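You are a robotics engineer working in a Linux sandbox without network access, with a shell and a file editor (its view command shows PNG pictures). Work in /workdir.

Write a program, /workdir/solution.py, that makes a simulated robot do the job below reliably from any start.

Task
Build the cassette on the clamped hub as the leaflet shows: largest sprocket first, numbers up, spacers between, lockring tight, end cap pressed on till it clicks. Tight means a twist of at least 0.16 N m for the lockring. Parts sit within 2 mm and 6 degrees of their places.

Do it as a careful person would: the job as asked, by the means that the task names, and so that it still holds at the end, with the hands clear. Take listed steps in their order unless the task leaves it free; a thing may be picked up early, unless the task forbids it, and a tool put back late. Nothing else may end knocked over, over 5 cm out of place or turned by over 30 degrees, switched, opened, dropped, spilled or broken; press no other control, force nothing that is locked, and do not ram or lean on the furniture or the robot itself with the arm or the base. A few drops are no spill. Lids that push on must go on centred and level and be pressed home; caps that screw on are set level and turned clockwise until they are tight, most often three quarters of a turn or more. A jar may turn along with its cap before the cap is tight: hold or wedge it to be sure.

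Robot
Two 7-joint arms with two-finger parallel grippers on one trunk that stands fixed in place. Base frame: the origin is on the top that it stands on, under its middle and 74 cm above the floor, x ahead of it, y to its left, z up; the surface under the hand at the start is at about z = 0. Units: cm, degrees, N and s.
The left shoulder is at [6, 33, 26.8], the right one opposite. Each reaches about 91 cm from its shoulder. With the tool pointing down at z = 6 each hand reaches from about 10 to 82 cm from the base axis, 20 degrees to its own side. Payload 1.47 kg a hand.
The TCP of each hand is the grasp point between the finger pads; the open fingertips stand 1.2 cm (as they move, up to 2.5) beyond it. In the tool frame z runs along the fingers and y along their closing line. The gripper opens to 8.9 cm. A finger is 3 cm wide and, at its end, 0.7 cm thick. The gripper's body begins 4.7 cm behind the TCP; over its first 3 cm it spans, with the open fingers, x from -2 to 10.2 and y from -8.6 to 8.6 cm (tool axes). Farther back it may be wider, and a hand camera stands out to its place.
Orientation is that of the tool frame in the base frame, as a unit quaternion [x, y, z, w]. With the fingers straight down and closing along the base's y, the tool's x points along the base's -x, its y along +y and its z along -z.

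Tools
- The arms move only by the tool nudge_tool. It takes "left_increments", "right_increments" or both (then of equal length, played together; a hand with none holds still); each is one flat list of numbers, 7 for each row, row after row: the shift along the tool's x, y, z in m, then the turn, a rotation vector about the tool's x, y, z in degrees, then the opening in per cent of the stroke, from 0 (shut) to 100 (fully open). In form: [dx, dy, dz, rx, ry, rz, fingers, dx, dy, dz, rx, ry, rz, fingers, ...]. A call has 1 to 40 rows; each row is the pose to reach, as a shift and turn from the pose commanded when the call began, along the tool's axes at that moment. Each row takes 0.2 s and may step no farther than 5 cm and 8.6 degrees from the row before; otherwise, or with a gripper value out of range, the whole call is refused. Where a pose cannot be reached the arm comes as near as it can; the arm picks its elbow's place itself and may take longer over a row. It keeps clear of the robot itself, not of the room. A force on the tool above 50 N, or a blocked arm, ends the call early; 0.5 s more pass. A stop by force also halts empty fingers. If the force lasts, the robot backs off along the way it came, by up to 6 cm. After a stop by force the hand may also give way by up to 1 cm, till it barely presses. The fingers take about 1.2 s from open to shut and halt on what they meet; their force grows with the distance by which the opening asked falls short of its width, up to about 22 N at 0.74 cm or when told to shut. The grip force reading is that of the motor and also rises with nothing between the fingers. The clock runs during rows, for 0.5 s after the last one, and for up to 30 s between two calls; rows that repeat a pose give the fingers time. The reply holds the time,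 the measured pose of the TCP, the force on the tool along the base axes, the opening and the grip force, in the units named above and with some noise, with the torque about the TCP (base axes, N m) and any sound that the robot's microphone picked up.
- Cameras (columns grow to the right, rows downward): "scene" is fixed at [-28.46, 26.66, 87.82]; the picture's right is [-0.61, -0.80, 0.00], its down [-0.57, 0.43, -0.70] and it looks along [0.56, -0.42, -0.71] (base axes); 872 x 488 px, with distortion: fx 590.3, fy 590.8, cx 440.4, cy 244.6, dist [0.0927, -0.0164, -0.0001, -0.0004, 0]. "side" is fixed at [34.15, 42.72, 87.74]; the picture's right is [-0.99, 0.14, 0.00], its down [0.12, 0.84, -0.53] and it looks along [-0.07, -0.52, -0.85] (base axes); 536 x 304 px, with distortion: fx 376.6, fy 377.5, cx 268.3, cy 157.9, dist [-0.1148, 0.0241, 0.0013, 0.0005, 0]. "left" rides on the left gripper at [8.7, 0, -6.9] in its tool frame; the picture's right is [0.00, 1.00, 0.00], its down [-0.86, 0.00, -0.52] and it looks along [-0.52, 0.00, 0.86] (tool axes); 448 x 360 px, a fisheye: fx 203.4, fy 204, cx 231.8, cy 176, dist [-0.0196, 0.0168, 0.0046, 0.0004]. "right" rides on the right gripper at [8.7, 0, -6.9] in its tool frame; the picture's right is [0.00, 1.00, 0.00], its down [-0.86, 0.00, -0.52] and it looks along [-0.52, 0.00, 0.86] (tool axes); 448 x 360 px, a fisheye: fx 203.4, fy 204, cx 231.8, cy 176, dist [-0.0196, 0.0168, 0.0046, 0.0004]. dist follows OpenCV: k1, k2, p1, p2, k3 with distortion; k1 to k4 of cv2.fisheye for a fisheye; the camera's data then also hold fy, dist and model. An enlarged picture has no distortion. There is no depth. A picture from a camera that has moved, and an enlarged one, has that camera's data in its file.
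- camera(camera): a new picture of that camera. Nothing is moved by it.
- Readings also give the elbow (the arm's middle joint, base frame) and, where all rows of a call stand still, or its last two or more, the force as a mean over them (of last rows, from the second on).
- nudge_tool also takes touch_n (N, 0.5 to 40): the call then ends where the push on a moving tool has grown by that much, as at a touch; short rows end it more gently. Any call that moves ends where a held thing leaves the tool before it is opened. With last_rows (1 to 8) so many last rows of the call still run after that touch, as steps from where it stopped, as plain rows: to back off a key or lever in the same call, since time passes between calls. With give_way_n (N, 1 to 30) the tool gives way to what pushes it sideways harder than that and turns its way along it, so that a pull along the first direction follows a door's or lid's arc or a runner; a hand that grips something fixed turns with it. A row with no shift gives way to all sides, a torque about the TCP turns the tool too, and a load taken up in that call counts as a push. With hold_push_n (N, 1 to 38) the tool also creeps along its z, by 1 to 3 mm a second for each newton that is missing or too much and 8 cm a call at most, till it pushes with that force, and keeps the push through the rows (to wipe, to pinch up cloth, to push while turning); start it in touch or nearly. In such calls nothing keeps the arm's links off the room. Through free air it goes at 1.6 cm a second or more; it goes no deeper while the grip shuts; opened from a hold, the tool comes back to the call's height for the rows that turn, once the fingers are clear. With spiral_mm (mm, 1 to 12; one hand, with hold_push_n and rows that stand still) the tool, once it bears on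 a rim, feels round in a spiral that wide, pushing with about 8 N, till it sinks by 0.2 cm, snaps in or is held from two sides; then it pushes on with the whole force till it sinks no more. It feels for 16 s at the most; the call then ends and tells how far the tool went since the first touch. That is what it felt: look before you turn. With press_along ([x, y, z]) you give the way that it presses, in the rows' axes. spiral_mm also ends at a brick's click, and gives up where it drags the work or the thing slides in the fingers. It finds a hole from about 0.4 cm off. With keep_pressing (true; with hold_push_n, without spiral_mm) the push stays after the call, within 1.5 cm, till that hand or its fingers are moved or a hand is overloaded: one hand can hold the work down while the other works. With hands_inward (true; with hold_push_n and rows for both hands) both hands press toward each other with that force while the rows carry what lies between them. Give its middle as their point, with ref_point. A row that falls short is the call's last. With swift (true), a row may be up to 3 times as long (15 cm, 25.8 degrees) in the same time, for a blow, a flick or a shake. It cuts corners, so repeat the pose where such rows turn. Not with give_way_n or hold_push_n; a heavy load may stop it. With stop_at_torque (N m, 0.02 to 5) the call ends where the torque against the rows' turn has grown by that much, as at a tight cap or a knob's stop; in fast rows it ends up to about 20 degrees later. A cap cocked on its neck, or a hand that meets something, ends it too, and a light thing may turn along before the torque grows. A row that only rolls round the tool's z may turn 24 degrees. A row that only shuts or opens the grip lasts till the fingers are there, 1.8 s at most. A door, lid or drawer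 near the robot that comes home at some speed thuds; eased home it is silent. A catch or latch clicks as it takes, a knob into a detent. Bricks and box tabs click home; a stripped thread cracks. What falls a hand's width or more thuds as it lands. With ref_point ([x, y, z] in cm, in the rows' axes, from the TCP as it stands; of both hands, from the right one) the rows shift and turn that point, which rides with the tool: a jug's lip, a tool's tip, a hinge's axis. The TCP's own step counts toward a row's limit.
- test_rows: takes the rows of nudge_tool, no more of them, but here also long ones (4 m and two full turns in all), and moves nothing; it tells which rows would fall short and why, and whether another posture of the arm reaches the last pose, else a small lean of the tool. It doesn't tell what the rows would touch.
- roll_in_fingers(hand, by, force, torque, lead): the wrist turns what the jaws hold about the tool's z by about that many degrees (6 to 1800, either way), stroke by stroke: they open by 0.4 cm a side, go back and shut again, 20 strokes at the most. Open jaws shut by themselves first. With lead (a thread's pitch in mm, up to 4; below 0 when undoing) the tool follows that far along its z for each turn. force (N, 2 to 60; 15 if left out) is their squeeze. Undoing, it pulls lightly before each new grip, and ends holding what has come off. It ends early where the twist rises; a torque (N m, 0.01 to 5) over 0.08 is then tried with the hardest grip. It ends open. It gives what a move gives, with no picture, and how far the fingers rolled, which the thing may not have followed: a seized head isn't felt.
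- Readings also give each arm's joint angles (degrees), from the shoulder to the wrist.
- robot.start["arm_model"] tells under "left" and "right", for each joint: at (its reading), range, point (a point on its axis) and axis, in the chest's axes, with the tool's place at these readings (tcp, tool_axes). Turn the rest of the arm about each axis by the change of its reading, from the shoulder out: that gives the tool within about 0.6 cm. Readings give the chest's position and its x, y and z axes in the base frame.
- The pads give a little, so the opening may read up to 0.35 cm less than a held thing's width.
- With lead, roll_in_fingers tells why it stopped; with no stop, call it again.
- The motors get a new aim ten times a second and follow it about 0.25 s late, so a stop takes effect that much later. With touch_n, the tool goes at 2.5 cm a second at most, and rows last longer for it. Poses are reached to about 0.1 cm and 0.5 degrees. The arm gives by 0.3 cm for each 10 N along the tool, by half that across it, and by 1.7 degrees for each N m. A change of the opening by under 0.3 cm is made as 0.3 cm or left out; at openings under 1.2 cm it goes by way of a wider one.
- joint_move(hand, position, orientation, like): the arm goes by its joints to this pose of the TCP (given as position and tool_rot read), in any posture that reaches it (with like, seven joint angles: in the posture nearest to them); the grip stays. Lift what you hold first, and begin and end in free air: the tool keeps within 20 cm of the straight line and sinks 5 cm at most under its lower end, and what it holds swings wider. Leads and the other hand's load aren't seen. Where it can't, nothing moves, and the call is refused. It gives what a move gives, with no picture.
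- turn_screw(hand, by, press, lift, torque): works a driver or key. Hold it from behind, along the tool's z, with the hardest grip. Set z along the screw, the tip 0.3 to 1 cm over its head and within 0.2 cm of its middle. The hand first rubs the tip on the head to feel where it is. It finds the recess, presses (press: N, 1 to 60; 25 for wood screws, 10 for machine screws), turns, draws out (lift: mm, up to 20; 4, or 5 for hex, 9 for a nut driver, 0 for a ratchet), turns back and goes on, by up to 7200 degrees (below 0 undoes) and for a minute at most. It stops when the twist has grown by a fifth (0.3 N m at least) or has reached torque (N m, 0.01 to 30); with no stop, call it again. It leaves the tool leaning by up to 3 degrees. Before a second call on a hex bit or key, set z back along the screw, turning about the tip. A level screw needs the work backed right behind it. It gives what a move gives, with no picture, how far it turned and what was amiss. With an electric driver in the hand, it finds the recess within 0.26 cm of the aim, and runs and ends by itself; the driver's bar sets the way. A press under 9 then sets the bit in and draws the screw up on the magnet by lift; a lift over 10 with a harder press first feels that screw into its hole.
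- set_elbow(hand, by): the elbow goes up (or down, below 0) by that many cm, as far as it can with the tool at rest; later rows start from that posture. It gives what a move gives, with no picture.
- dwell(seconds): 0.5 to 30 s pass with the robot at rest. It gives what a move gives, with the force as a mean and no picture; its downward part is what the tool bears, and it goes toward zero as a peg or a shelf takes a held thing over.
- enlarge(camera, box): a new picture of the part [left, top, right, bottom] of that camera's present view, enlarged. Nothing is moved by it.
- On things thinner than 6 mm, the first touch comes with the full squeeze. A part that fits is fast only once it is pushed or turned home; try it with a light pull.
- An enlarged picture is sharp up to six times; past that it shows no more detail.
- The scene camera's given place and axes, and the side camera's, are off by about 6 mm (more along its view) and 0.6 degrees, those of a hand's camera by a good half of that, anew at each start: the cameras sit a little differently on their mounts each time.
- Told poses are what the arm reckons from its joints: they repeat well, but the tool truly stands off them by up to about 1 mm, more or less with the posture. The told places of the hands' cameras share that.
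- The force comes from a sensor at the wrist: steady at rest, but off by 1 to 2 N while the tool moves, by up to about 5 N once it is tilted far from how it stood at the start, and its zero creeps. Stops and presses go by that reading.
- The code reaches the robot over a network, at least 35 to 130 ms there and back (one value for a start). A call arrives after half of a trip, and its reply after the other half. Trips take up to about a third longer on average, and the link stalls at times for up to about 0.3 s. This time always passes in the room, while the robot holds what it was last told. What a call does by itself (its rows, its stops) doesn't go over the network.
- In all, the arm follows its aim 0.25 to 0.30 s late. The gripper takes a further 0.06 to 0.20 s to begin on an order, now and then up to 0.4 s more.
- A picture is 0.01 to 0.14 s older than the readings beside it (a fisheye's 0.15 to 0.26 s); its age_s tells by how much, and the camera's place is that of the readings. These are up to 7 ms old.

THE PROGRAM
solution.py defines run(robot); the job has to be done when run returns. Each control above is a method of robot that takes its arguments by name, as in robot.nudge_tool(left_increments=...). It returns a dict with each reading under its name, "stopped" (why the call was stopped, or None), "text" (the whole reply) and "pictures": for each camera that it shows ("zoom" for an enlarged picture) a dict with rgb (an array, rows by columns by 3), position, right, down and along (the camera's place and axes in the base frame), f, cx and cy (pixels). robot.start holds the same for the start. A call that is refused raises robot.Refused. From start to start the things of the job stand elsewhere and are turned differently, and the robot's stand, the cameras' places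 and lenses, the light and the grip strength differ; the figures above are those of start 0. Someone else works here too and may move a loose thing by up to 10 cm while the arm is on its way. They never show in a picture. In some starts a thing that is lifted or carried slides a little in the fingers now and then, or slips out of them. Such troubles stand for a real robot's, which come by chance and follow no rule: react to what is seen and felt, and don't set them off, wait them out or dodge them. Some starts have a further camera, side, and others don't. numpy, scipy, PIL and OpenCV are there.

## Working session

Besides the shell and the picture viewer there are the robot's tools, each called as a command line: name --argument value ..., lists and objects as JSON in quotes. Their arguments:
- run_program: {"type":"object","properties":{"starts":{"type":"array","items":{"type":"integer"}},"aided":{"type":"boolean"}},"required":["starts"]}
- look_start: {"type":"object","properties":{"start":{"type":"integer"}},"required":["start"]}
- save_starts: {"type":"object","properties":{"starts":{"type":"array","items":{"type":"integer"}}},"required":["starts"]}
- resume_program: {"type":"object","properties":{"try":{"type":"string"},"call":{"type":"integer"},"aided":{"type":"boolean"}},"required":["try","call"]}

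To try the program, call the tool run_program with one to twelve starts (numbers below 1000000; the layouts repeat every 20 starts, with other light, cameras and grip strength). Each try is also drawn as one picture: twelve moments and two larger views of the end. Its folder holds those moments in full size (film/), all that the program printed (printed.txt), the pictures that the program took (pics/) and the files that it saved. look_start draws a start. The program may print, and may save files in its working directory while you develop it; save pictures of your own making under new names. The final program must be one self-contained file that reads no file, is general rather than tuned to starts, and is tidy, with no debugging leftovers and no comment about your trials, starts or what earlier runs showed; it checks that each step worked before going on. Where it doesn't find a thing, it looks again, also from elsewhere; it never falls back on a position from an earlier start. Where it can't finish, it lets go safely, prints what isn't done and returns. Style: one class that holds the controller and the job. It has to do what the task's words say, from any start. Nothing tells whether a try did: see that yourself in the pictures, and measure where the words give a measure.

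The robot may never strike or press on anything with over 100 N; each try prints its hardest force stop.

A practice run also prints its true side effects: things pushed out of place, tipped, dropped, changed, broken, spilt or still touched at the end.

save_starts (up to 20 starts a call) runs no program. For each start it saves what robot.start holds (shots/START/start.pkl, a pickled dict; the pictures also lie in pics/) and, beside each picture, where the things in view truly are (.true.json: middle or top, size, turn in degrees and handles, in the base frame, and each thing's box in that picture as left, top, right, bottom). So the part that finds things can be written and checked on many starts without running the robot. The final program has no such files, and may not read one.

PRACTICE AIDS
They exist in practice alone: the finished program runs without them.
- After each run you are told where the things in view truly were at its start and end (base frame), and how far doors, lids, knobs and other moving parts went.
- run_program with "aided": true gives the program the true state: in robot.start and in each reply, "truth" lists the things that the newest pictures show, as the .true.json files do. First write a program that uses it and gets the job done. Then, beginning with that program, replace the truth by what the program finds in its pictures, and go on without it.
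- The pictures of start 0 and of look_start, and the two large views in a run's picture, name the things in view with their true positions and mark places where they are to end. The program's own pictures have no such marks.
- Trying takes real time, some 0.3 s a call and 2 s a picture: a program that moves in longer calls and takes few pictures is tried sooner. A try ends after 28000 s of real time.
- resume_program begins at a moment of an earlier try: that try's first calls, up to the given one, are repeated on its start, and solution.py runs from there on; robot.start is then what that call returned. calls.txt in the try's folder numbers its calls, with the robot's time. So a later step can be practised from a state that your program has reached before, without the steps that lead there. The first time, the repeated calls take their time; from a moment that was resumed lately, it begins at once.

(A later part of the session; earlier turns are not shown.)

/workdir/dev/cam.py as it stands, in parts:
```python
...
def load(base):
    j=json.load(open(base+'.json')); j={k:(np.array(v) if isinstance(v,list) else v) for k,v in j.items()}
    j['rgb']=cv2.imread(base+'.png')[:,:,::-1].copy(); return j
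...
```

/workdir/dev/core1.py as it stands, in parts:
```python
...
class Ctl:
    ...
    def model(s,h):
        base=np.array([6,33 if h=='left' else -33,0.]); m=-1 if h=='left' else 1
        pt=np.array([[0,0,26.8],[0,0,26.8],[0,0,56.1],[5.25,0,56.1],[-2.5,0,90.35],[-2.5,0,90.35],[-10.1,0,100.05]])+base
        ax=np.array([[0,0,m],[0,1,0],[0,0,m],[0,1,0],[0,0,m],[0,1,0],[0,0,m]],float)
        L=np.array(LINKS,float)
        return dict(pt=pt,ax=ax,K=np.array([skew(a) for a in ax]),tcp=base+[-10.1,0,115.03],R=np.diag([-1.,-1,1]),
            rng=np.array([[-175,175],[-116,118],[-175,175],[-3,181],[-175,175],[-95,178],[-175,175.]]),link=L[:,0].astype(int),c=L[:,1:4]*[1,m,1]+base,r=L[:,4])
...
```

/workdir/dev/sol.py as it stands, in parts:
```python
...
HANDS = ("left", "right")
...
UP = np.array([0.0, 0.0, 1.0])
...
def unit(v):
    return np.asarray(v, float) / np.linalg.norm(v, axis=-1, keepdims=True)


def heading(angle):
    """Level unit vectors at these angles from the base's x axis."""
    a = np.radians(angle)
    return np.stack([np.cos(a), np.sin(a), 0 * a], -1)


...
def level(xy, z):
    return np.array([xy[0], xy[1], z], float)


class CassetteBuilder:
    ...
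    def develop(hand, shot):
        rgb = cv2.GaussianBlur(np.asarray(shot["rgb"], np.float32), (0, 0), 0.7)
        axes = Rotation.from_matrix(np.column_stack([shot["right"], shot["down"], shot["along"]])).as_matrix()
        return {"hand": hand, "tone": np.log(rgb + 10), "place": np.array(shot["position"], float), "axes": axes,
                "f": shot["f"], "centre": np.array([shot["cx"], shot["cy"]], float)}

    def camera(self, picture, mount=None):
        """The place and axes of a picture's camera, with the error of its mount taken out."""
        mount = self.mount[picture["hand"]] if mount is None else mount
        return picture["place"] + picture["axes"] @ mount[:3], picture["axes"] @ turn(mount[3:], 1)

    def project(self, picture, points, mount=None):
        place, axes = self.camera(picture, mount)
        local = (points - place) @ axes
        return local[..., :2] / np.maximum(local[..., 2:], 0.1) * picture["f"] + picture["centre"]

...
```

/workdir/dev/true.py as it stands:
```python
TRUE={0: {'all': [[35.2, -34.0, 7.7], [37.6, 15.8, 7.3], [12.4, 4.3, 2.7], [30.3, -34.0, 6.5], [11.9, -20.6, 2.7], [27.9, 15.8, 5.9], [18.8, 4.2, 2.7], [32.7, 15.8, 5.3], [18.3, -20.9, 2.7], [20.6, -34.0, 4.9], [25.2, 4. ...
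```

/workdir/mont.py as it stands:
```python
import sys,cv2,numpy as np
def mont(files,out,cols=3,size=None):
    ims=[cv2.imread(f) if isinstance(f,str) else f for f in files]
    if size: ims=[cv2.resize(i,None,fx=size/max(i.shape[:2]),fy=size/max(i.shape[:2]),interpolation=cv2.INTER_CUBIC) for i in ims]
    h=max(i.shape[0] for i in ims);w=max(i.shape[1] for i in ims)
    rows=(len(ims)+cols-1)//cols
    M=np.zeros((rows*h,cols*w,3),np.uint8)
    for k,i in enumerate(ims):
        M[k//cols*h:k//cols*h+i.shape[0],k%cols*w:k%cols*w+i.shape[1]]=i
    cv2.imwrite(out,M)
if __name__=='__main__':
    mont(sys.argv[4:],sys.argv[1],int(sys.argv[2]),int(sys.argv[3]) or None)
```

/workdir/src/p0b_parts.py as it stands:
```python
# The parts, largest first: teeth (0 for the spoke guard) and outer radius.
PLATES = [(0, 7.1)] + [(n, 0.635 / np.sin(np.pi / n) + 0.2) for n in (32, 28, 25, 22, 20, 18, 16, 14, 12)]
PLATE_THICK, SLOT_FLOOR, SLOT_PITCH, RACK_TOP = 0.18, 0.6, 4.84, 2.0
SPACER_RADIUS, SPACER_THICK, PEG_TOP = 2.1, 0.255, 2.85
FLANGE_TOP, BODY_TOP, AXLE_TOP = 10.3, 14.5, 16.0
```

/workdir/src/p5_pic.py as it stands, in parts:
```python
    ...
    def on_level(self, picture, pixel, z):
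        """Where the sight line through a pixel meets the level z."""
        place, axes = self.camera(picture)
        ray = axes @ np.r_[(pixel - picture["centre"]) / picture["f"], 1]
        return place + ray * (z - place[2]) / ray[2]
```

View /workdir/v/a.png

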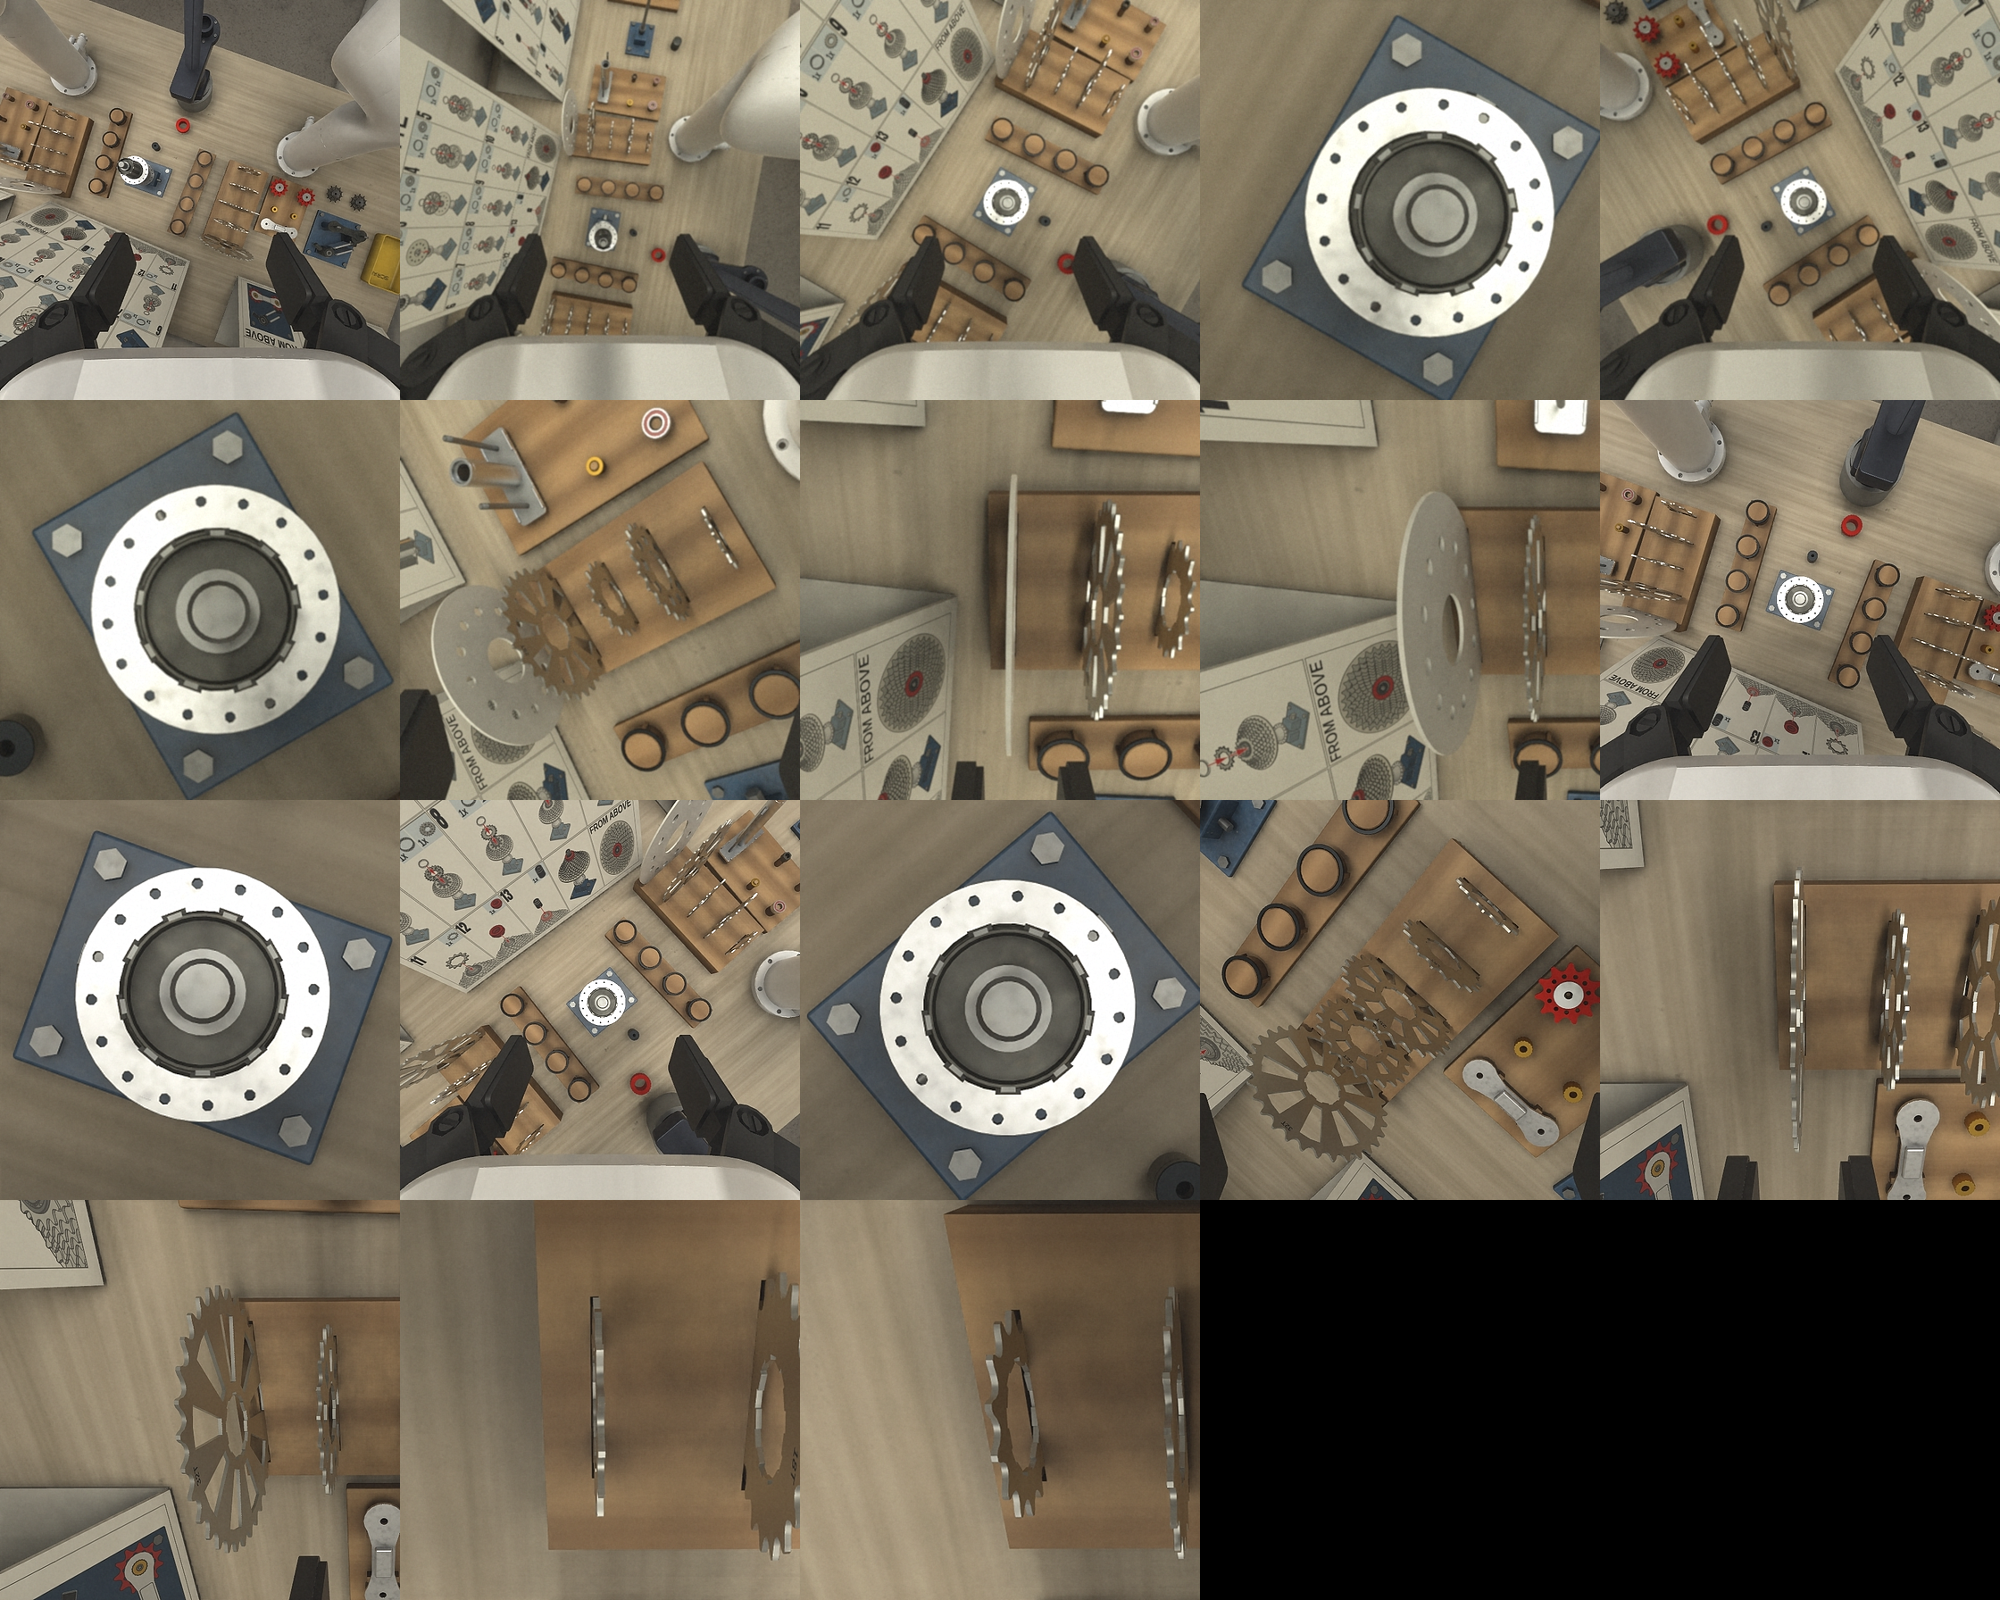

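```bash
cd /workdir/src; cat >> p0b_parts.py <<'EOF'

# Mixes of the logarithms of red, green and blue.
GREY = np.array([1, 1, 1], np.float32) / 3
BLUE = np.array([-1, 0, 1], np.float32)
RED = np.array([1, -0.5, -0.5], np.float32)
EOF
cat > p1b_shapes.py <<'EOF'
def outline(points):
    """A closed line as short strokes. Each stroke has the darker side on its left, seen from above."""
    return np.stack([points, np.roll(points, -1, 0)], 1)


def circle(middle, radius, count=48):
    return outline(middle + radius * heading(np.arange(count) * 360 / count))


def sample(image, pixels):
    flat = np.asarray(pixels, np.float32).reshape(-1, 2)
    rows = -(-len(flat) // 4096)
    grid = np.resize(flat, (rows, 4096, 2)) if rows > 1 else flat[None]
    values = cv2.remap(image, grid, None, cv2.INTER_LINEAR, borderValue=(np.nan,) * 4)
    return values.reshape(-1, *image.shape[2:])[:len(flat)].reshape(pixels.shape[:-1] + image.shape[2:])


EOF
cat > p6_fit.py <<'EOF'
    def plan_view(self, picture, middle, half, step):
        """The picture redrawn on the level through middle: the base-frame points of its cells and their tones."""
        ticks = np.arange(-half, half + step / 2, step)
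        points = middle + np.stack([*np.meshgrid(ticks, ticks, indexing="ij"), np.zeros((len(ticks),) * 2)], -1)
        return points, sample(picture["tone"], self.project(picture, points))

    @staticmethod
    def peaks(points, score, floor, apart):
        """The best-scoring points above floor, best first and no two of them nearer than apart."""
        score, found = np.nan_to_num(score, nan=-np.inf), []
        while score.max() > floor and len(found) < 20:
            found.append(points.reshape(-1, 3)[score.argmax()])
            score = np.where(np.linalg.norm(points - found[-1], axis=-1) < apart, -np.inf, score)
        return found

    def strokes(self, picture, shape):
        """The middles of a shape's strokes in a picture and the unit vectors across them, toward the lighter side."""
        ends = self.project(picture, shape)
        run = unit(ends[..., 1, :] - ends[..., 0, :] + 1e-9)
        return ends.mean(-2), np.stack([-run[..., 1], run[..., 0]], -1)

    @staticmethod
    def contrast(picture, ahead, behind, mix):
        """The step in tone between two sets of pixels: signed for one mix, and by size for a pair of mixes."""
        step = np.nan_to_num(sample(picture["tone"], ahead) - sample(picture["tone"], behind)) @ np.transpose(mix)
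        return step if np.ndim(mix) == 1 else np.linalg.norm(step, axis=-1)

    def support(self, picture, shapes, mix, blur=1.0):
        """How well the picture's edges back each of these shapes, from 0 to 1."""
        middles, across = self.strokes(picture, shapes)
        step = self.contrast(picture, middles + blur * across, middles - blur * across, mix)
        return np.tanh(step / 0.25).mean(-1)

    def fit(self, picture, model, guess, mix, reach=4.0, faint=0.06):
        """Draws a model, a function from numbers to strokes, onto the nearest edges within reach pixels.

        Gives the numbers and the share of the strokes that lie on an edge.
        """
        values = np.array(guess, float)
        for span in (reach, reach * 0.6, 2.0, 1.5, 1.5):
            middles, across = self.strokes(picture, model(values))
            offsets = np.arange(-span - 0.5, span + 0.6, 0.25)
            line = middles[:, None] + offsets[:, None] * across[:, None]
            step = self.contrast(picture, line + 0.75 * across[:, None], line - 0.75 * across[:, None], mix)
            crest = (step[:, 1:-1] >= step[:, :-2]) & (step[:, 1:-1] > step[:, 2:])
            worth = crest * np.clip(step[:, 1:-1], 0, None) * np.exp(-0.5 * (offsets[1:-1] / span) ** 2)
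            best, each = worth.argmax(1) + 1, np.arange(len(step))
            before, top, after = (step[each, best + k] for k in (-1, 0, 1))
            miss = offsets[best] + np.clip(0.125 * (after - before) / np.maximum(2 * top - before - after, 1e-6), -1, 1)
            seen = (worth.max(1) > 0) & (top > faint)
            jac = np.stack([((self.strokes(picture, model(values + 0.01 * e))[0] - middles) * across).sum(1) / 0.01
                            for e in np.eye(len(values))], 1)
            change = np.zeros(len(values))
            for scale in (span, span / 2, span / 4, 0.4):
                weight = seen * np.clip(top, 0, 0.3) / (1 + ((miss - jac @ change) / scale) ** 2) ** 2
                normal = jac.T @ (jac * weight[:, None])
                change = np.linalg.solve(normal + 1e-3 * np.diag((jac ** 2).sum(0) + 1e-3), jac.T @ (weight * miss))
            values += change
        return values, float(np.mean(seen & (np.abs(miss - jac @ change) < 0.8)))

    def silhouette(self, picture, top, radius, height, count=48):
        """The outline of an upright cylinder: its upper rim on the far side and its lower rim on the near side."""
        shape = circle(top, radius, count)
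        middles = shape.mean(1)
        near = ((middles - top) * (self.camera(picture)[0] - middles)).sum(1) > 0
        return shape - near[:, None, None] * UP * height

EOF
cat > p7_find.py <<'EOF'
    # ------------------------------------------------------------------ finding things

    def ring_model(self, picture, top):
        bore = circle(top, SPACER_BORE)[:, ::-1]
        return np.vstack([self.silhouette(picture, top, SPACER_RADIUS, SPACER_THICK), bore])

    def pegged_spacers(self, picture, around, half):
        """The top middles of the spacers that a picture shows on their pegs."""
        step = 0.15
        points, tone = self.plan_view(picture, level(around, PEG_TOP), half + 3, step)
        grey = np.nan_to_num(tone @ GREY, nan=float(np.nanmean(tone)))
        apart = np.hypot(*np.mgrid[-17:18, -17:18]) * step
        pattern = -np.exp(-0.5 * ((apart - (SPACER_RADIUS + SPACER_BORE) / 2) / 0.2) ** 2)
        score = cv2.matchTemplate(grey, pattern.astype(np.float32), cv2.TM_CCOEFF_NORMED)
        found = []
        for guess in self.peaks(points[17:-17, 17:-17], score, 0.5, 3.5):
            xy, share = self.fit(picture, lambda v: self.ring_model(picture, level(v, PEG_TOP)), guess[:2], GREY, 2.5)
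            if share > 0.6:
                found.append(level(xy, PEG_TOP))
        return found

EOF
sed -i 's/^SPACER_RADIUS, SPACER_THICK, PEG_TOP = .*/SPACER_RADIUS, SPACER_BORE, SPACER_THICK, PEG_TOP = 2.1, 1.77, 0.255, 2.85/' p0b_parts.py
cd ..; cat > dev/off.py <<'EOF'
import sys,glob,json,pickle,time,os; sys.path.insert(0,'/workdir/dev'); sys.path.insert(0,'/workdir'); os.chdir('/workdir')
os.system('cat src/p*.py > dev/sol.py')
from sol import *
from true import TRUE
from mont import mont
np.set_printoptions(precision=2,suppress=True,linewidth=200)
class Fake:
    class Refused(Exception): pass
    def __init__(s,n): s.start=pickle.load(open(f'shots/{n%20}/start.pkl','rb'))
def ctl(n=0):
    c=CassetteBuilder(Fake(n)); c.log=lambda *a: print(*[np.round(i,2) if isinstance(i,(float,np.ndarray)) else i for i in a]); return c
def pic(f,hand='left'):
    j=json.load(open(f[:-4]+'.json')); j['rgb']=cv2.imread(f)[:,:,::-1].copy(); p=CassetteBuilder.develop(hand,j); p['rgb']=j['rgb']; p['file']=f; return p
def files(d): return sorted(glob.glob(f'runs/{d}/pics/*_zoom.png'))
def draw(c,p,shapes,k=2,col=(0,255,0)):
    im=cv2.resize(p['rgb'][:,:,::-1],None,fx=k,fy=k,interpolation=cv2.INTER_CUBIC)
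    for s in shapes:
        for a,b in (c.project(p,s)+.5)*k-.5:
            if np.isfinite([a,b]).all() and np.abs([a,b]).max()<1e4:
                a,b=a*.75+b*.25,a*.25+b*.75; cv2.line(im,tuple(int(v*16) for v in a),tuple(int(v*16) for v in b),col,1,cv2.LINE_AA,4)
    return im
EOF
cat > dev/t1.py <<'EOF'
from off import *
for n in (0,3,4,16):
    c=ctl(n); F=files(f'014_start{n}'); T=np.array(TRUE[n]['sp'])
    P=[pic(f) for f in F]
    for p in P:
        if p['f']>700: continue
        t=time.time(); R=c.pegged_spacers(p,[28,0],45)
        out=''
        for r in R:
            d=T-r; k=np.linalg.norm(d,axis=1).argmin(); out+=f' {-d[k,:2]}' if np.linalg.norm(d[k])<1.5 else f' ?{r[:2].round(1)}'
        print(n,p['file'][-12:-9],round(p['f']),len(R),f'{time.time()-t:.2f}',out[:150])
EOF
python3 dev/t1.py
```

```text
0 004 187 8 0.32  [ 0.34 -0.02] [-0.11  0.04] [0.12 0.6 ] ?[ 31.1 -20.9] [0.18 0.08] [0.01 0.01] [0.25 0.52] [0.37 0.52]
0 009 187 8 0.26  [ 0.26 -0.38] [ 0.24 -0.19] [ 0.2  -0.25] [ 0.31 -0.15] ?[ 31.5 -21.8] [ 0.27 -0.16] [ 0.27 -0.41] [ 0.34 -0.38]
0 013 195 8 0.20  [ 0.24 -0.19] ?[ 31.5 -21.8] [ 0.2  -0.18] [ 0.3  -0.18] [ 0.25 -0.38] [ 0.29 -0.35] [ 0.2  -0.41] [ 0.12 -0.27]
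0 019 196 8 0.19  [0.08 0.57] [0.02 0.56] [-0.04  0.6 ] [-0.02  0.33] [-0.12  0.53] [0.1  0.42] [0.03 0.38] ?[ 31.2 -21.1]
0 025 497 2 0.07  ?[ 30.7 -21.7] [-0.39 -0.25]
0 030 504 0 0.05 
0 032 473 0 0.03 
0 039 196 7 0.19  [-0.16 -0.61] ?[ 31.  -21.1] [ 0.47 -0.61] [0.3 0.3] [ 0.24 -0.55] [0.07 0.35] [0.54 0.25]
0 044 194 5 0.18  ?[ 31.3 -21. ] [ 0.14 -0.44] [0.4  0.52] [ 0.78 -0.46] [0.65 0.47]
0 050 500 0 0.09 
0 055 523 0 0.06 
0 057 502 0 0.06 
3 004 187 8 0.21  [ 0.27 -0.28] [ 0.05 -0.31] [ 0.11 -0.35] [ 0.19 -0.29] ?[ 33.  -15.7] [ 0.2  -0.44] [ 0.14 -0.45] [ 0.12 -0.44]
3 009 187 6 0.17  [-0.27 -0.17] [-0.39 -0.34] [-0.4  -0.26] [-0.28 -0.26] [-0.36 -0.19] [-0.25 -0.3 ]
3 013 194 6 0.15  ?[ 32.3 -15.2] [-0.3 -0.4] [-0.13 -0.42] [-0.38  0.02] [-0.2   0.01] [-0.26  0.01]
3 019 196 8 0.19  [ 0.41 -0.53] [ 0.46 -0.48] [ 0.56 -0.53] [ 0.71 -0.58] [ 0.48 -0.1 ] [ 0.74 -0.07] [ 0.61 -0.07] ?[ 33.2 -15.3]
3 025 500 0 0.09 
3 029 508 0 0.05 
3 032 476 0 0.05 
3 039 195 8 0.19  [ 0.03 -0.1 ] [-0.03 -0.14] ?[ 33.  -15.5] [ 0.19 -0.09] [ 0.09 -0.29] [ 0.06 -0.31] [ 0.02 -0.34] [ 0.1  -0.05]
3 043 194 8 0.19  ?[ 32.9 -15.3] [0.19 0.09] [ 0.1  -0.12] [0.04 0.11] [-0.06  0.1 ] [ 0.06 -0.15] [-0.02 -0.19] [0.08 0.13]
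3 048 500 2 0.10  [ 0.17 -0.23] [ 0.26 -0.3 ]
3 053 528 0 0.03 
3 055 495 0 0.03 
4 005 187 8 0.19  [ 0.52 -0.46] [ 0.45 -0.46] [ 0.4  -0.48] ?[43.2  6.1] [ 0.44 -0.51] [ 0.5  -0.37] [ 0.47 -0.36] [ 0.5  -0.41]
4 010 186 7 0.15  ?[42.   6.7] [-0.75  0.19] [-0.89  0.23] [-0.7   0.18] [-0.83  0.3 ] [-0.72  0.15] [-0.88  0.22]
4 013 195 8 0.21  [-0.58 -0.09] [-0.61 -0.02] [-0.57 -0.04] [-0.54 -0.01] ?[42.3  6.6] [-0.4  -0.04] [-0.44  0.08] [-0.43 -0.09]
4 018 196 8 0.21  [-0.02  0.59] [-0.01  0.56] ?[42.8  7.2] [-0.05  0.45] [0.08 0.67] [0.26 0.56] [0.19 0.58] [-0.12  0.49]
4 024 497 1 0.10  ?[43.  7.]
4 029 504 0 0.05 
4 031 473 0 0.06 
4 046 196 8 0.24  [ 0.57 -0.11] [ 0.49 -0.09] ?[43.2  6.6] [0.77 0.22] [0.64 0.18] [ 0.59 -0.17] [0.51 0.22] [ 0.73 -0.09]
4 050 195 5 0.15  [-0.39  0.19] [-0.27  0.21] ?[42.4  7. ] [-0.28  0.16] [-0.34  0.54]
4 055 495 0 0.09 
4 060 527 0 0.05 
4 062 496 0 0.08 
16 004 186 6 0.14  [ 0.48 -0.22] [ 0.43 -0.18] [ 0.44 -0.19] [ 0.39 -0.16] ?[ 44.2 -23.4] [ 0.45 -0.11]
16 009 186 7 0.17  [-0.21 -0.13] [-0.12 -0.19] [-0.18 -0.17] [-0.16 -0.05] ?[ 43.6 -23.2] [-0.11  0.01] [-0.14 -0.06]
16 013 195 7 0.18  ?[ 43.6 -23.2] [-0.11 -0.26] [-0.19 -0.22] [-0.03 -0.28] [0.02 0.03] [-0.16  0.06] [0.   0.09]
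16 019 195 8 0.20  ?[ 43.8 -23.1] [-0.04 -0.15] [-0.14 -0.2 ] [ 0.06 -0.18] [ 0.14 -0.2 ] [-0.01  0.17] [0.15 0.19] [0.16 0.11]
16 025 500 0 0.09 
16 029 507 0 0.05 
16 032 477 0 0.07 
16 039 194 8 0.19  [ 0.64 -0.27] [ 0.47 -0.2 ] [ 0.45 -0.26] ?[ 44.2 -23.2] [0.63 0.05] [0.45 0.05] [0.6 0.1] [ 0.54 -0.13]
16 045 196 7 0.18  [-0.12  0.37] ?[ 43.6 -22.6] [-0.18  0.3 ] [-0.02  0.37] [-0.14  0.63] [-0.01  0.67] [-0.07  0.37]
16 051 495 0 0.10 
16 056 523 0 0.03 
16 058 490 0 0.03 
```

```bash
cd /workdir; cat > dev/t2.py <<'EOF'
from off import *
import sol
def hands(P):
    W=[p for p in P if p['f']<300]; H=['left','right','right','right','left','left']
    for p,h in zip(W,H): p['hand']=h
    return W
for n in (0,3,4,16):
    c=ctl(n); T=np.array(TRUE[n]['sp']); W=hands([pic(f) for f in files(f'014_start{n}')])
    for h in HANDS:
        obs=[];rings=[]
        for p in W:
            if p['hand']!=h: continue
            for r in c.pegged_spacers(p,[28,0],45):
                d=[np.linalg.norm(r-x) for x in rings]
                if not d or min(d)>2.5: rings.append(r); d.append(0)
                obs.append((p,int(np.argmin(d)),c.project(p,r)))
        for mode in ('mount','f','true'):
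            def res(v):
                X=np.c_[v[7:].reshape(-1,2),[PEG_TOP]*len(rings)]; e=[]
                for p,k,u in obs: e.append(((c.project(p,X[k],v[:6])-p['centre'])*(1+v[6]*(mode!='mount'))+p['centre']-u)/p['f']*35/0.05)
                if mode=='true':
                    for x in X:
                        d=T-x; k=np.linalg.norm(d,axis=1).argmin(); e.append(d[k,:2]/0.04*(np.linalg.norm(d[k])<2))
                return np.r_[np.ravel(e),v[:3]/.5,v[3:6]/.4,v[6]/.02]
            r=least_squares(res,np.r_[np.zeros(7),np.array(rings)[:,:2].ravel()]); X=r.x[7:].reshape(-1,2)
            E=np.array([x-T[np.linalg.norm(T[:,:2]-x,axis=1).argmin(),:2] for x in X]); E=E[np.linalg.norm(E,axis=1)<1.5]
            print(n,h,mode,r.x[:6],f'f {r.x[6]*100:.1f}% rms {np.sqrt(np.mean(r.fun[:2*len(obs)]**2))*.05:.3f} err mean',E.mean(0),'sd',E.std(0))
EOF
python3 dev/t2.py
```

```text
0 left mount [-0.1   0.13 -1.03 -0.13  0.25  0.17] f 0.0% rms 0.013 err mean [0.16 0.07] sd [0.02 0.06]
0 left f [-0.14  0.1  -0.86 -0.18  0.32  0.17] f -0.5% rms 0.014 err mean [0.16 0.07] sd [0.02 0.05]
0 left true [-0.08  0.24 -1.29  0.11  0.28  0.08] f 0.4% rms 0.041 err mean [0.06 0.02] sd [0.03 0.02]
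0 right mount [ 0.16  0.37 -0.04 -0.    0.2  -0.07] f 0.0% rms 0.011 err mean [-0.11  0.03] sd [0.07 0.12]
0 right f [ 0.15  0.35 -0.05 -0.02  0.2  -0.06] f 0.2% rms 0.011 err mean [-0.1   0.02] sd [0.06 0.09]
0 right true [ 0.14  0.28 -0.03 -0.12  0.22  0.14] f 1.0% rms 0.018 err mean [-0.02  0.01] sd [0.   0.02]
3 left mount [0.03 0.09 0.4  0.2  0.13 0.13] f 0.0% rms 0.014 err mean [ 0.05 -0.13] sd [0.02 0.05]
3 left f [ 0.12  0.12  0.13  0.25 -0.03  0.15] f 1.0% rms 0.010 err mean [ 0.05 -0.13] sd [0.02 0.06]
3 left true [0.05 0.08 0.08 0.15 0.11 0.21] f 0.7% rms 0.035 err mean [ 0.02 -0.07] sd [0.02 0.01]
3 right mount [-0.41 -0.09 -1.08 -0.04 -0.18 -0.27] f 0.0% rms 0.018 err mean [0.07 0.03] sd [0.11 0.23]
3 right f [-0.41 -0.09 -1.08 -0.05 -0.17 -0.27] f 0.0% rms 0.018 err mean [0.07 0.03] sd [0.11 0.23]
3 right true [-0.57 -0.17 -1.05 -0.21  0.1  -0.13] f 1.4% rms 0.041 err mean [ 0.06 -0.01] sd [0.01 0.03]
4 left mount [ 0.24 -0.19 -0.74  0.28  0.29 -0.03] f -0.0% rms 0.013 err mean [ 0.02 -0.03] sd [0.07 0.12]
4 left f [ 0.24 -0.21 -0.77  0.25  0.29 -0.04] f 0.1% rms 0.013 err mean [ 0.02 -0.03] sd [0.07 0.11]
4 left true [ 0.26 -0.27 -0.8   0.1   0.28 -0.07] f 1.0% rms 0.025 err mean [ 0.02 -0.02] sd [0.02 0.02]
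4 right mount [ 0.18 -0.03 -0.13 -0.51  0.34  0.29] f -0.0% rms 0.021 err mean [-0.07  0.12] sd [0.03 0.03]
4 right f [ 0.16 -0.02 -0.24 -0.48  0.37  0.29] f 0.3% rms 0.021 err mean [-0.07  0.12] sd [0.03 0.03]
4 right true [ 0.22 -0.05  0.08 -0.57  0.3   0.32] f -0.5% rms 0.040 err mean [-0.04  0.06] sd [0.02 0.02]
16 left mount [ 0.2  -0.18 -0.34  0.2   0.32 -0.14] f -0.0% rms 0.016 err mean [0.04 0.03] sd [0.02 0.04]
16 left f [ 0.22 -0.18 -0.45  0.2   0.27 -0.13] f 0.3% rms 0.015 err mean [0.04 0.03] sd [0.02 0.04]
16 left true [ 0.26 -0.16 -0.52  0.25  0.23 -0.12] f 0.5% rms 0.022 err mean [0.02 0.02] sd [0.02 0.02]
16 right mount [-0.17  0.05 -0.52 -0.04  0.17 -0.14] f 0.0% rms 0.015 err mean [-0.09  0.  ] sd [0.04 0.06]
16 right f [-0.09  0.1  -0.66  0.02  0.04 -0.14] f 0.8% rms 0.012 err mean [-0.09 -0.  ] sd [0.05 0.04]
16 right true [-0.02 -0.02 -0.65 -0.14 -0.08  0.09] f 0.8% rms 0.025 err mean [-0.04  0.  ] sd [0.01 0.02]
```

```bash
cd /workdir; python3 - <<'EOF'
import cv2,numpy as np,sys
sys.path.insert(0,'.')
from mont import mont
def g(f,box):
    im=cv2.imread(f)[box[1]:box[3],box[0]:box[2]]; im=(255*(im/255.)**0.6).astype(np.uint8); return im
mont([g('runs/003_start0/pics/004_zoom.png',(80,50,360,330)),g('runs/003_start0/pics/009_zoom.png',(60,40,400,380)),g('runs/003_start0/pics/015_zoom.png',(50,50,390,390))],'v/a.png',3,660)
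EOF
for k in 004 009 015; do cat runs/003_start0/pics/${k}_zoom.json | tr -d ' \n'; echo; done
```

```text
{"position":[15.17,-9.08,26.47],"right":[-0.0027,1.0,-0.0057],"down":[0.7836,0.0057,0.6212],"along":[0.6212,-0.0027,-0.7837],"f":977.0,"cx":222.9,"cy":223.8,"age_s":0.233}
{"position":[26.19,1.95,26.53],"right":[1.0,0.0015,0.0012],"down":[0.0004,-0.7873,0.6165],"along":[0.0018,-0.6165,-0.7873],"f":977.0,"cx":222.9,"cy":223.8,"age_s":0.219}
{"position":[18.98,4.21,22.71],"right":[0.0024,1.0,0.0022],"down":[1.0,-0.0024,-0.0039],"along":[-0.0039,0.0022,-1.0],"f":1201.8,"cx":222.7,"cy":223.8,"age_s":0.22}
```

View /workdir/v/a.png

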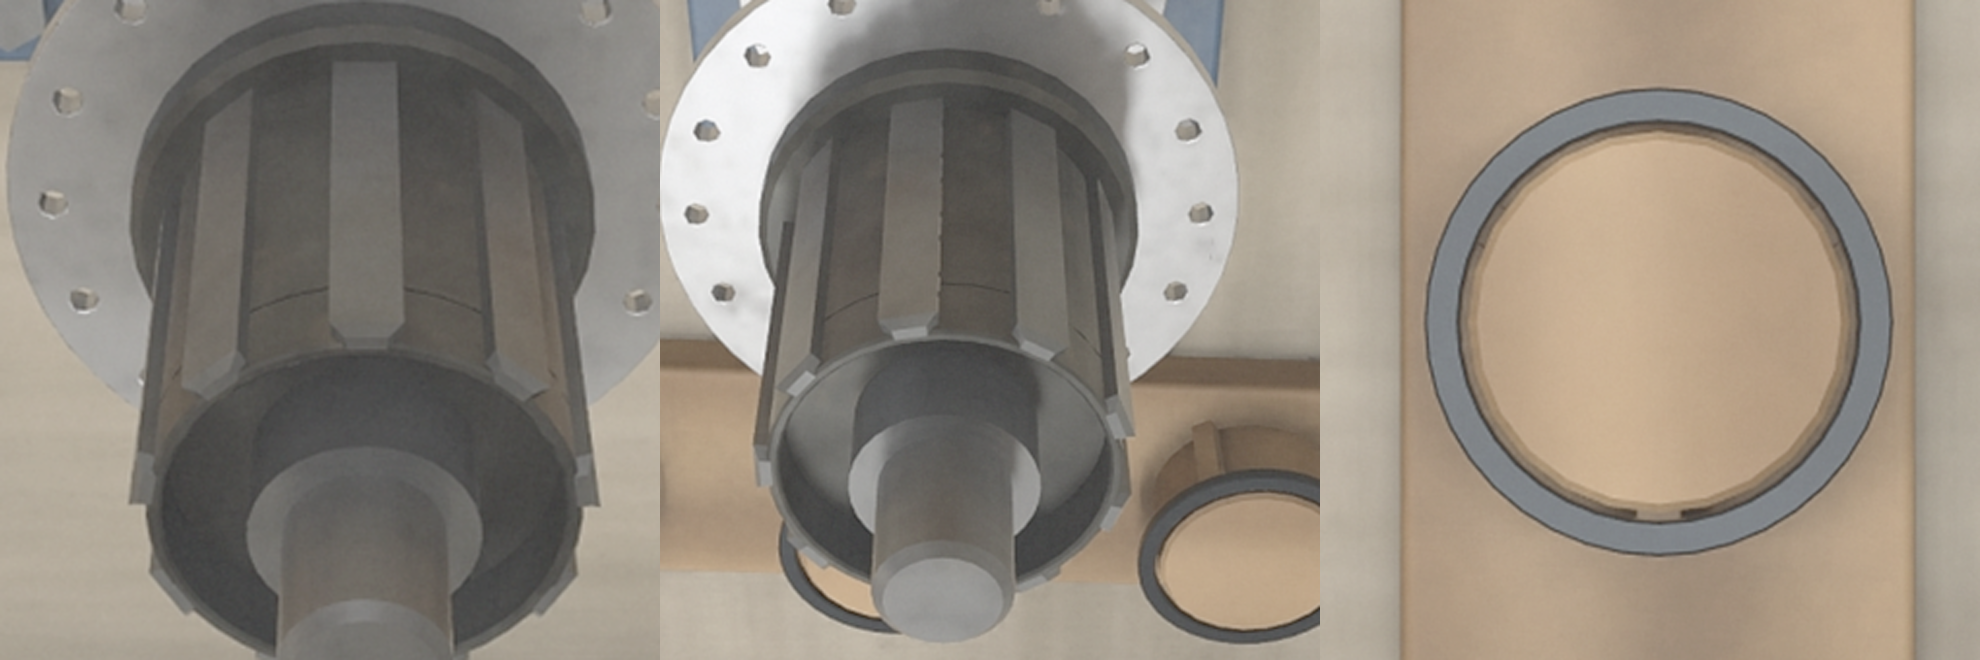

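```bash
cd /workdir; cat > dev/t3.py <<'EOF'
from off import *
c=ctl(0); c.mount['left']=np.array([-0.09,0.19,-1.1,0,.27,.12])
top=pic('runs/003_start0/pics/002_zoom.png'); A=pic('runs/003_start0/pics/004_zoom.png'); B=pic('runs/003_start0/pics/009_zoom.png')
print(top['place'],top['f'])
both=np.array([GREY,BLUE*0])
def arc(p,m,r,side):
    s=circle(m,r,72); d=unit((s.mean(1)-m))@unit(level(c.camera(p)[0]-m,0))
    return s[d>-0.1] if side=='near' else s[d<0.1] if side=='far' else s
H=np.array([25.8,-9.0]); ims=[]
for p in (A,B):
    S=[]
    for name,r,z,side in (('flange',3.2,9.9,'near'),('shoulder base',2.15,9.9,'near'),('collar',.9,14.5,'near'),('rim in',1.53,14.5,'near'),('axle top',.5,16.2,'all'),('axle sil',.6,16.1,'far')):
        zs=z+np.arange(-.5,.5,.02); rs=r+np.arange(-.1,.1,.01)
        sc=np.array([[c.support(p,arc(p,level(H,zz),rr,side),both*3) for rr in rs] for zz in zs]); i,j=np.unravel_index(sc.argmax(),sc.shape)
        right=c.camera(p)[1][:,0]
        v,sh=c.fit(p,lambda v:arc(p,level(H,zs[i]),rs[j],side)*[1,1,0]*v[2]/rs[j]+level(H,0)*(1-v[2]/rs[j])+right*v[0]+UP*v[1],[0,zs[i],rs[j]],both,3,0.02)
        print(p['file'][-12:-9],name,v,round(sh,2)); S.append(arc(p,level(H,v[1])+right*v[0],v[2],side))
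    p['rgb']=(255*(p['rgb']/255.)**.6).astype(np.uint8); ims.append(draw(c,p,S))
mont(ims,'v/a.png',2)
for n in (0,3,4,16):
  for f in files(f'014_start{n}'):
    p=pic(f)
    if p['f']<700 or abs(p['axes'][2,2])<.999: continue
    c.mount['left']=np.zeros(6); m=c.on_level(p,np.array([224,224.]),10); g=np.arange(-1,1,.05); G=m+np.stack([*np.meshgrid(g,g),np.zeros((len(g),)*2)],-1).reshape(-1,3)
    m=G[c.support(p,circle(np.zeros(3),3.2)[:,::-1]+G[:,None,None],GREY,2).argmax()]; out=f'{n} {f[-12:-9]}'
    v,sh=c.fit(p,lambda v:circle(level(v,10),v[2])[:,::-1],[*m[:2],3.2],GREY,6); out+=f' flange {v} {sh:.2f}'; k=3.2/v[2]; D=(p['place'][2]-10)*k; p['place'][2]=10+D; m=level(p['place']+(level(v,0)-p['place'])*k,10)
    for name,r,z,sg in (('collar',.9,14.5,-1),('axle o',.6,16,1),('axle i',.5,16.2,-1)):
        v,sh=c.fit(p,lambda v:circle(level(v,z),v[2])[:,::sg],[*m[:2],r],GREY,4); out+=f' | {name} {(v[:2]-m[:2])} {v[2]:.3f} {sh:.2f}'
    print(out)
EOF
python3 dev/t3.py
```

```text
[26.37 -9.06 30.52] 1201.8
004 flange [ 0.01 10.31  3.21] 0.37
004 shoulder base [ 0.08 10.46  2.01] 0.95
004 collar [ 0.06 14.86  0.86] 1.0
004 rim in [ 0.01 14.64  1.55] 0.58
004 axle top [ 0.06 16.16  0.6 ] 0.9
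004 axle sil [ 0.03 16.12  0.64] 0.68
009 flange [ 0.02 10.41  3.23] 0.47
009 shoulder base [ 0.12 10.37  2.05] 0.68
009 collar [ 0.03 14.7   0.78] 0.53
009 rim in [ 0.02 14.65  1.62] 0.58
009 axle top [ 0.06 16.17  0.52] 0.39
009 axle sil [ 0.02 16.11  0.62] 0.37
0 014 flange [26.   -9.24  3.19] 1.00 | collar [-0.01  0.  ] 0.887 1.00 | axle o [-0.01  0.01] 0.612 0.90 | axle i [-0.02  0.01] 0.515 1.00
0 020 flange [25.88 -8.6   3.18] 1.00 | collar [ 0.01 -0.01] 0.888 1.00 | axle o [ 0.01 -0.02] 0.613 1.00 | axle i [ 0.01 -0.02] 0.516 1.00
0 040 flange [25.72 -9.23  3.23] 0.25 | collar [0.01 0.02] 0.909 0.04 | axle o [-0.  0.] 0.594 0.04 | axle i [-0.02 -0.  ] 0.511 0.21
0 045 flange [25.93 -9.1   3.19] 0.19 | collar [0.14 0.08] 0.833 1.00 | axle o [0.14 0.08] 0.572 1.00 | axle i [0.14 0.08] 0.482 1.00
3 014 flange [25.35 -4.12  3.1 ] 1.00 | collar [-0.    0.02] 0.888 1.00 | axle o [0.   0.03] 0.609 1.00 | axle i [0.   0.04] 0.518 1.00
3 020 flange [26.25 -4.37  3.1 ] 1.00 | collar [-0.03 -0.  ] 0.888 1.00 | axle o [-0.04 -0.01] 0.608 1.00 | axle i [-0.04 -0.  ] 0.518 1.00
3 040 flange [25.85 -4.17  3.19] 1.00 | collar [-0.03 -0.01] 0.887 1.00 | axle o [-0.03 -0.01] 0.612 1.00 | axle i [-0.03 -0.01] 0.515 1.00
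3 045 flange [25.82 -4.07  3.19] 1.00 | collar [ 0.01 -0.01] 0.887 1.00 | axle o [ 0.01 -0.02] 0.613 1.00 | axle i [ 0.01 -0.02] 0.515 1.00
4 014 flange [35.44 16.01  3.14] 1.00 | collar [0.05 0.  ] 0.887 1.00 | axle o [0.07 0.  ] 0.613 1.00 | axle i [0.07 0.  ] 0.515 1.00
4 019 flange [35.81 16.39  3.13] 1.00 | collar [-0.   -0.05] 0.887 1.00 | axle o [-0.   -0.07] 0.614 1.00 | axle i [-0.   -0.07] 0.515 1.00
4 047 flange [36.28 16.08  3.1 ] 1.00 | collar [-0.02  0.  ] 0.887 1.00 | axle o [-0.03 -0.  ] 0.610 1.00 | axle i [-0.03 -0.  ] 0.517 1.00
4 051 flange [35.47 16.21  3.11] 1.00 | collar [ 0.02 -0.03] 0.887 1.00 | axle o [ 0.03 -0.04] 0.610 1.00 | axle i [ 0.03 -0.04] 0.516 1.00
16 014 flange [ 35.63 -14.08   3.11] 1.00 | collar [ 0.   -0.01] 0.887 1.00 | axle o [ 0.01 -0.01] 0.613 0.88 | axle i [ 0.01 -0.01] 0.516 1.00
16 020 flange [ 35.87 -14.03   3.1 ] 1.00 | collar [0.02 0.  ] 0.887 1.00 | axle o [0.03 0.  ] 0.613 1.00 | axle i [0.02 0.01] 0.516 1.00
16 040 flange [ 36.3  -14.01   3.11] 1.00 | collar [-0.02 -0.01] 0.887 1.00 | axle o [-0.02 -0.01] 0.611 1.00 | axle i [-0.02 -0.01] 0.517 1.00
16 046 flange [ 35.69 -13.59   3.11] 1.00 | collar [ 0.02 -0.02] 0.888 1.00 | axle o [ 0.03 -0.04] 0.611 1.00 | axle i [ 0.03 -0.04] 0.516 1.00
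```

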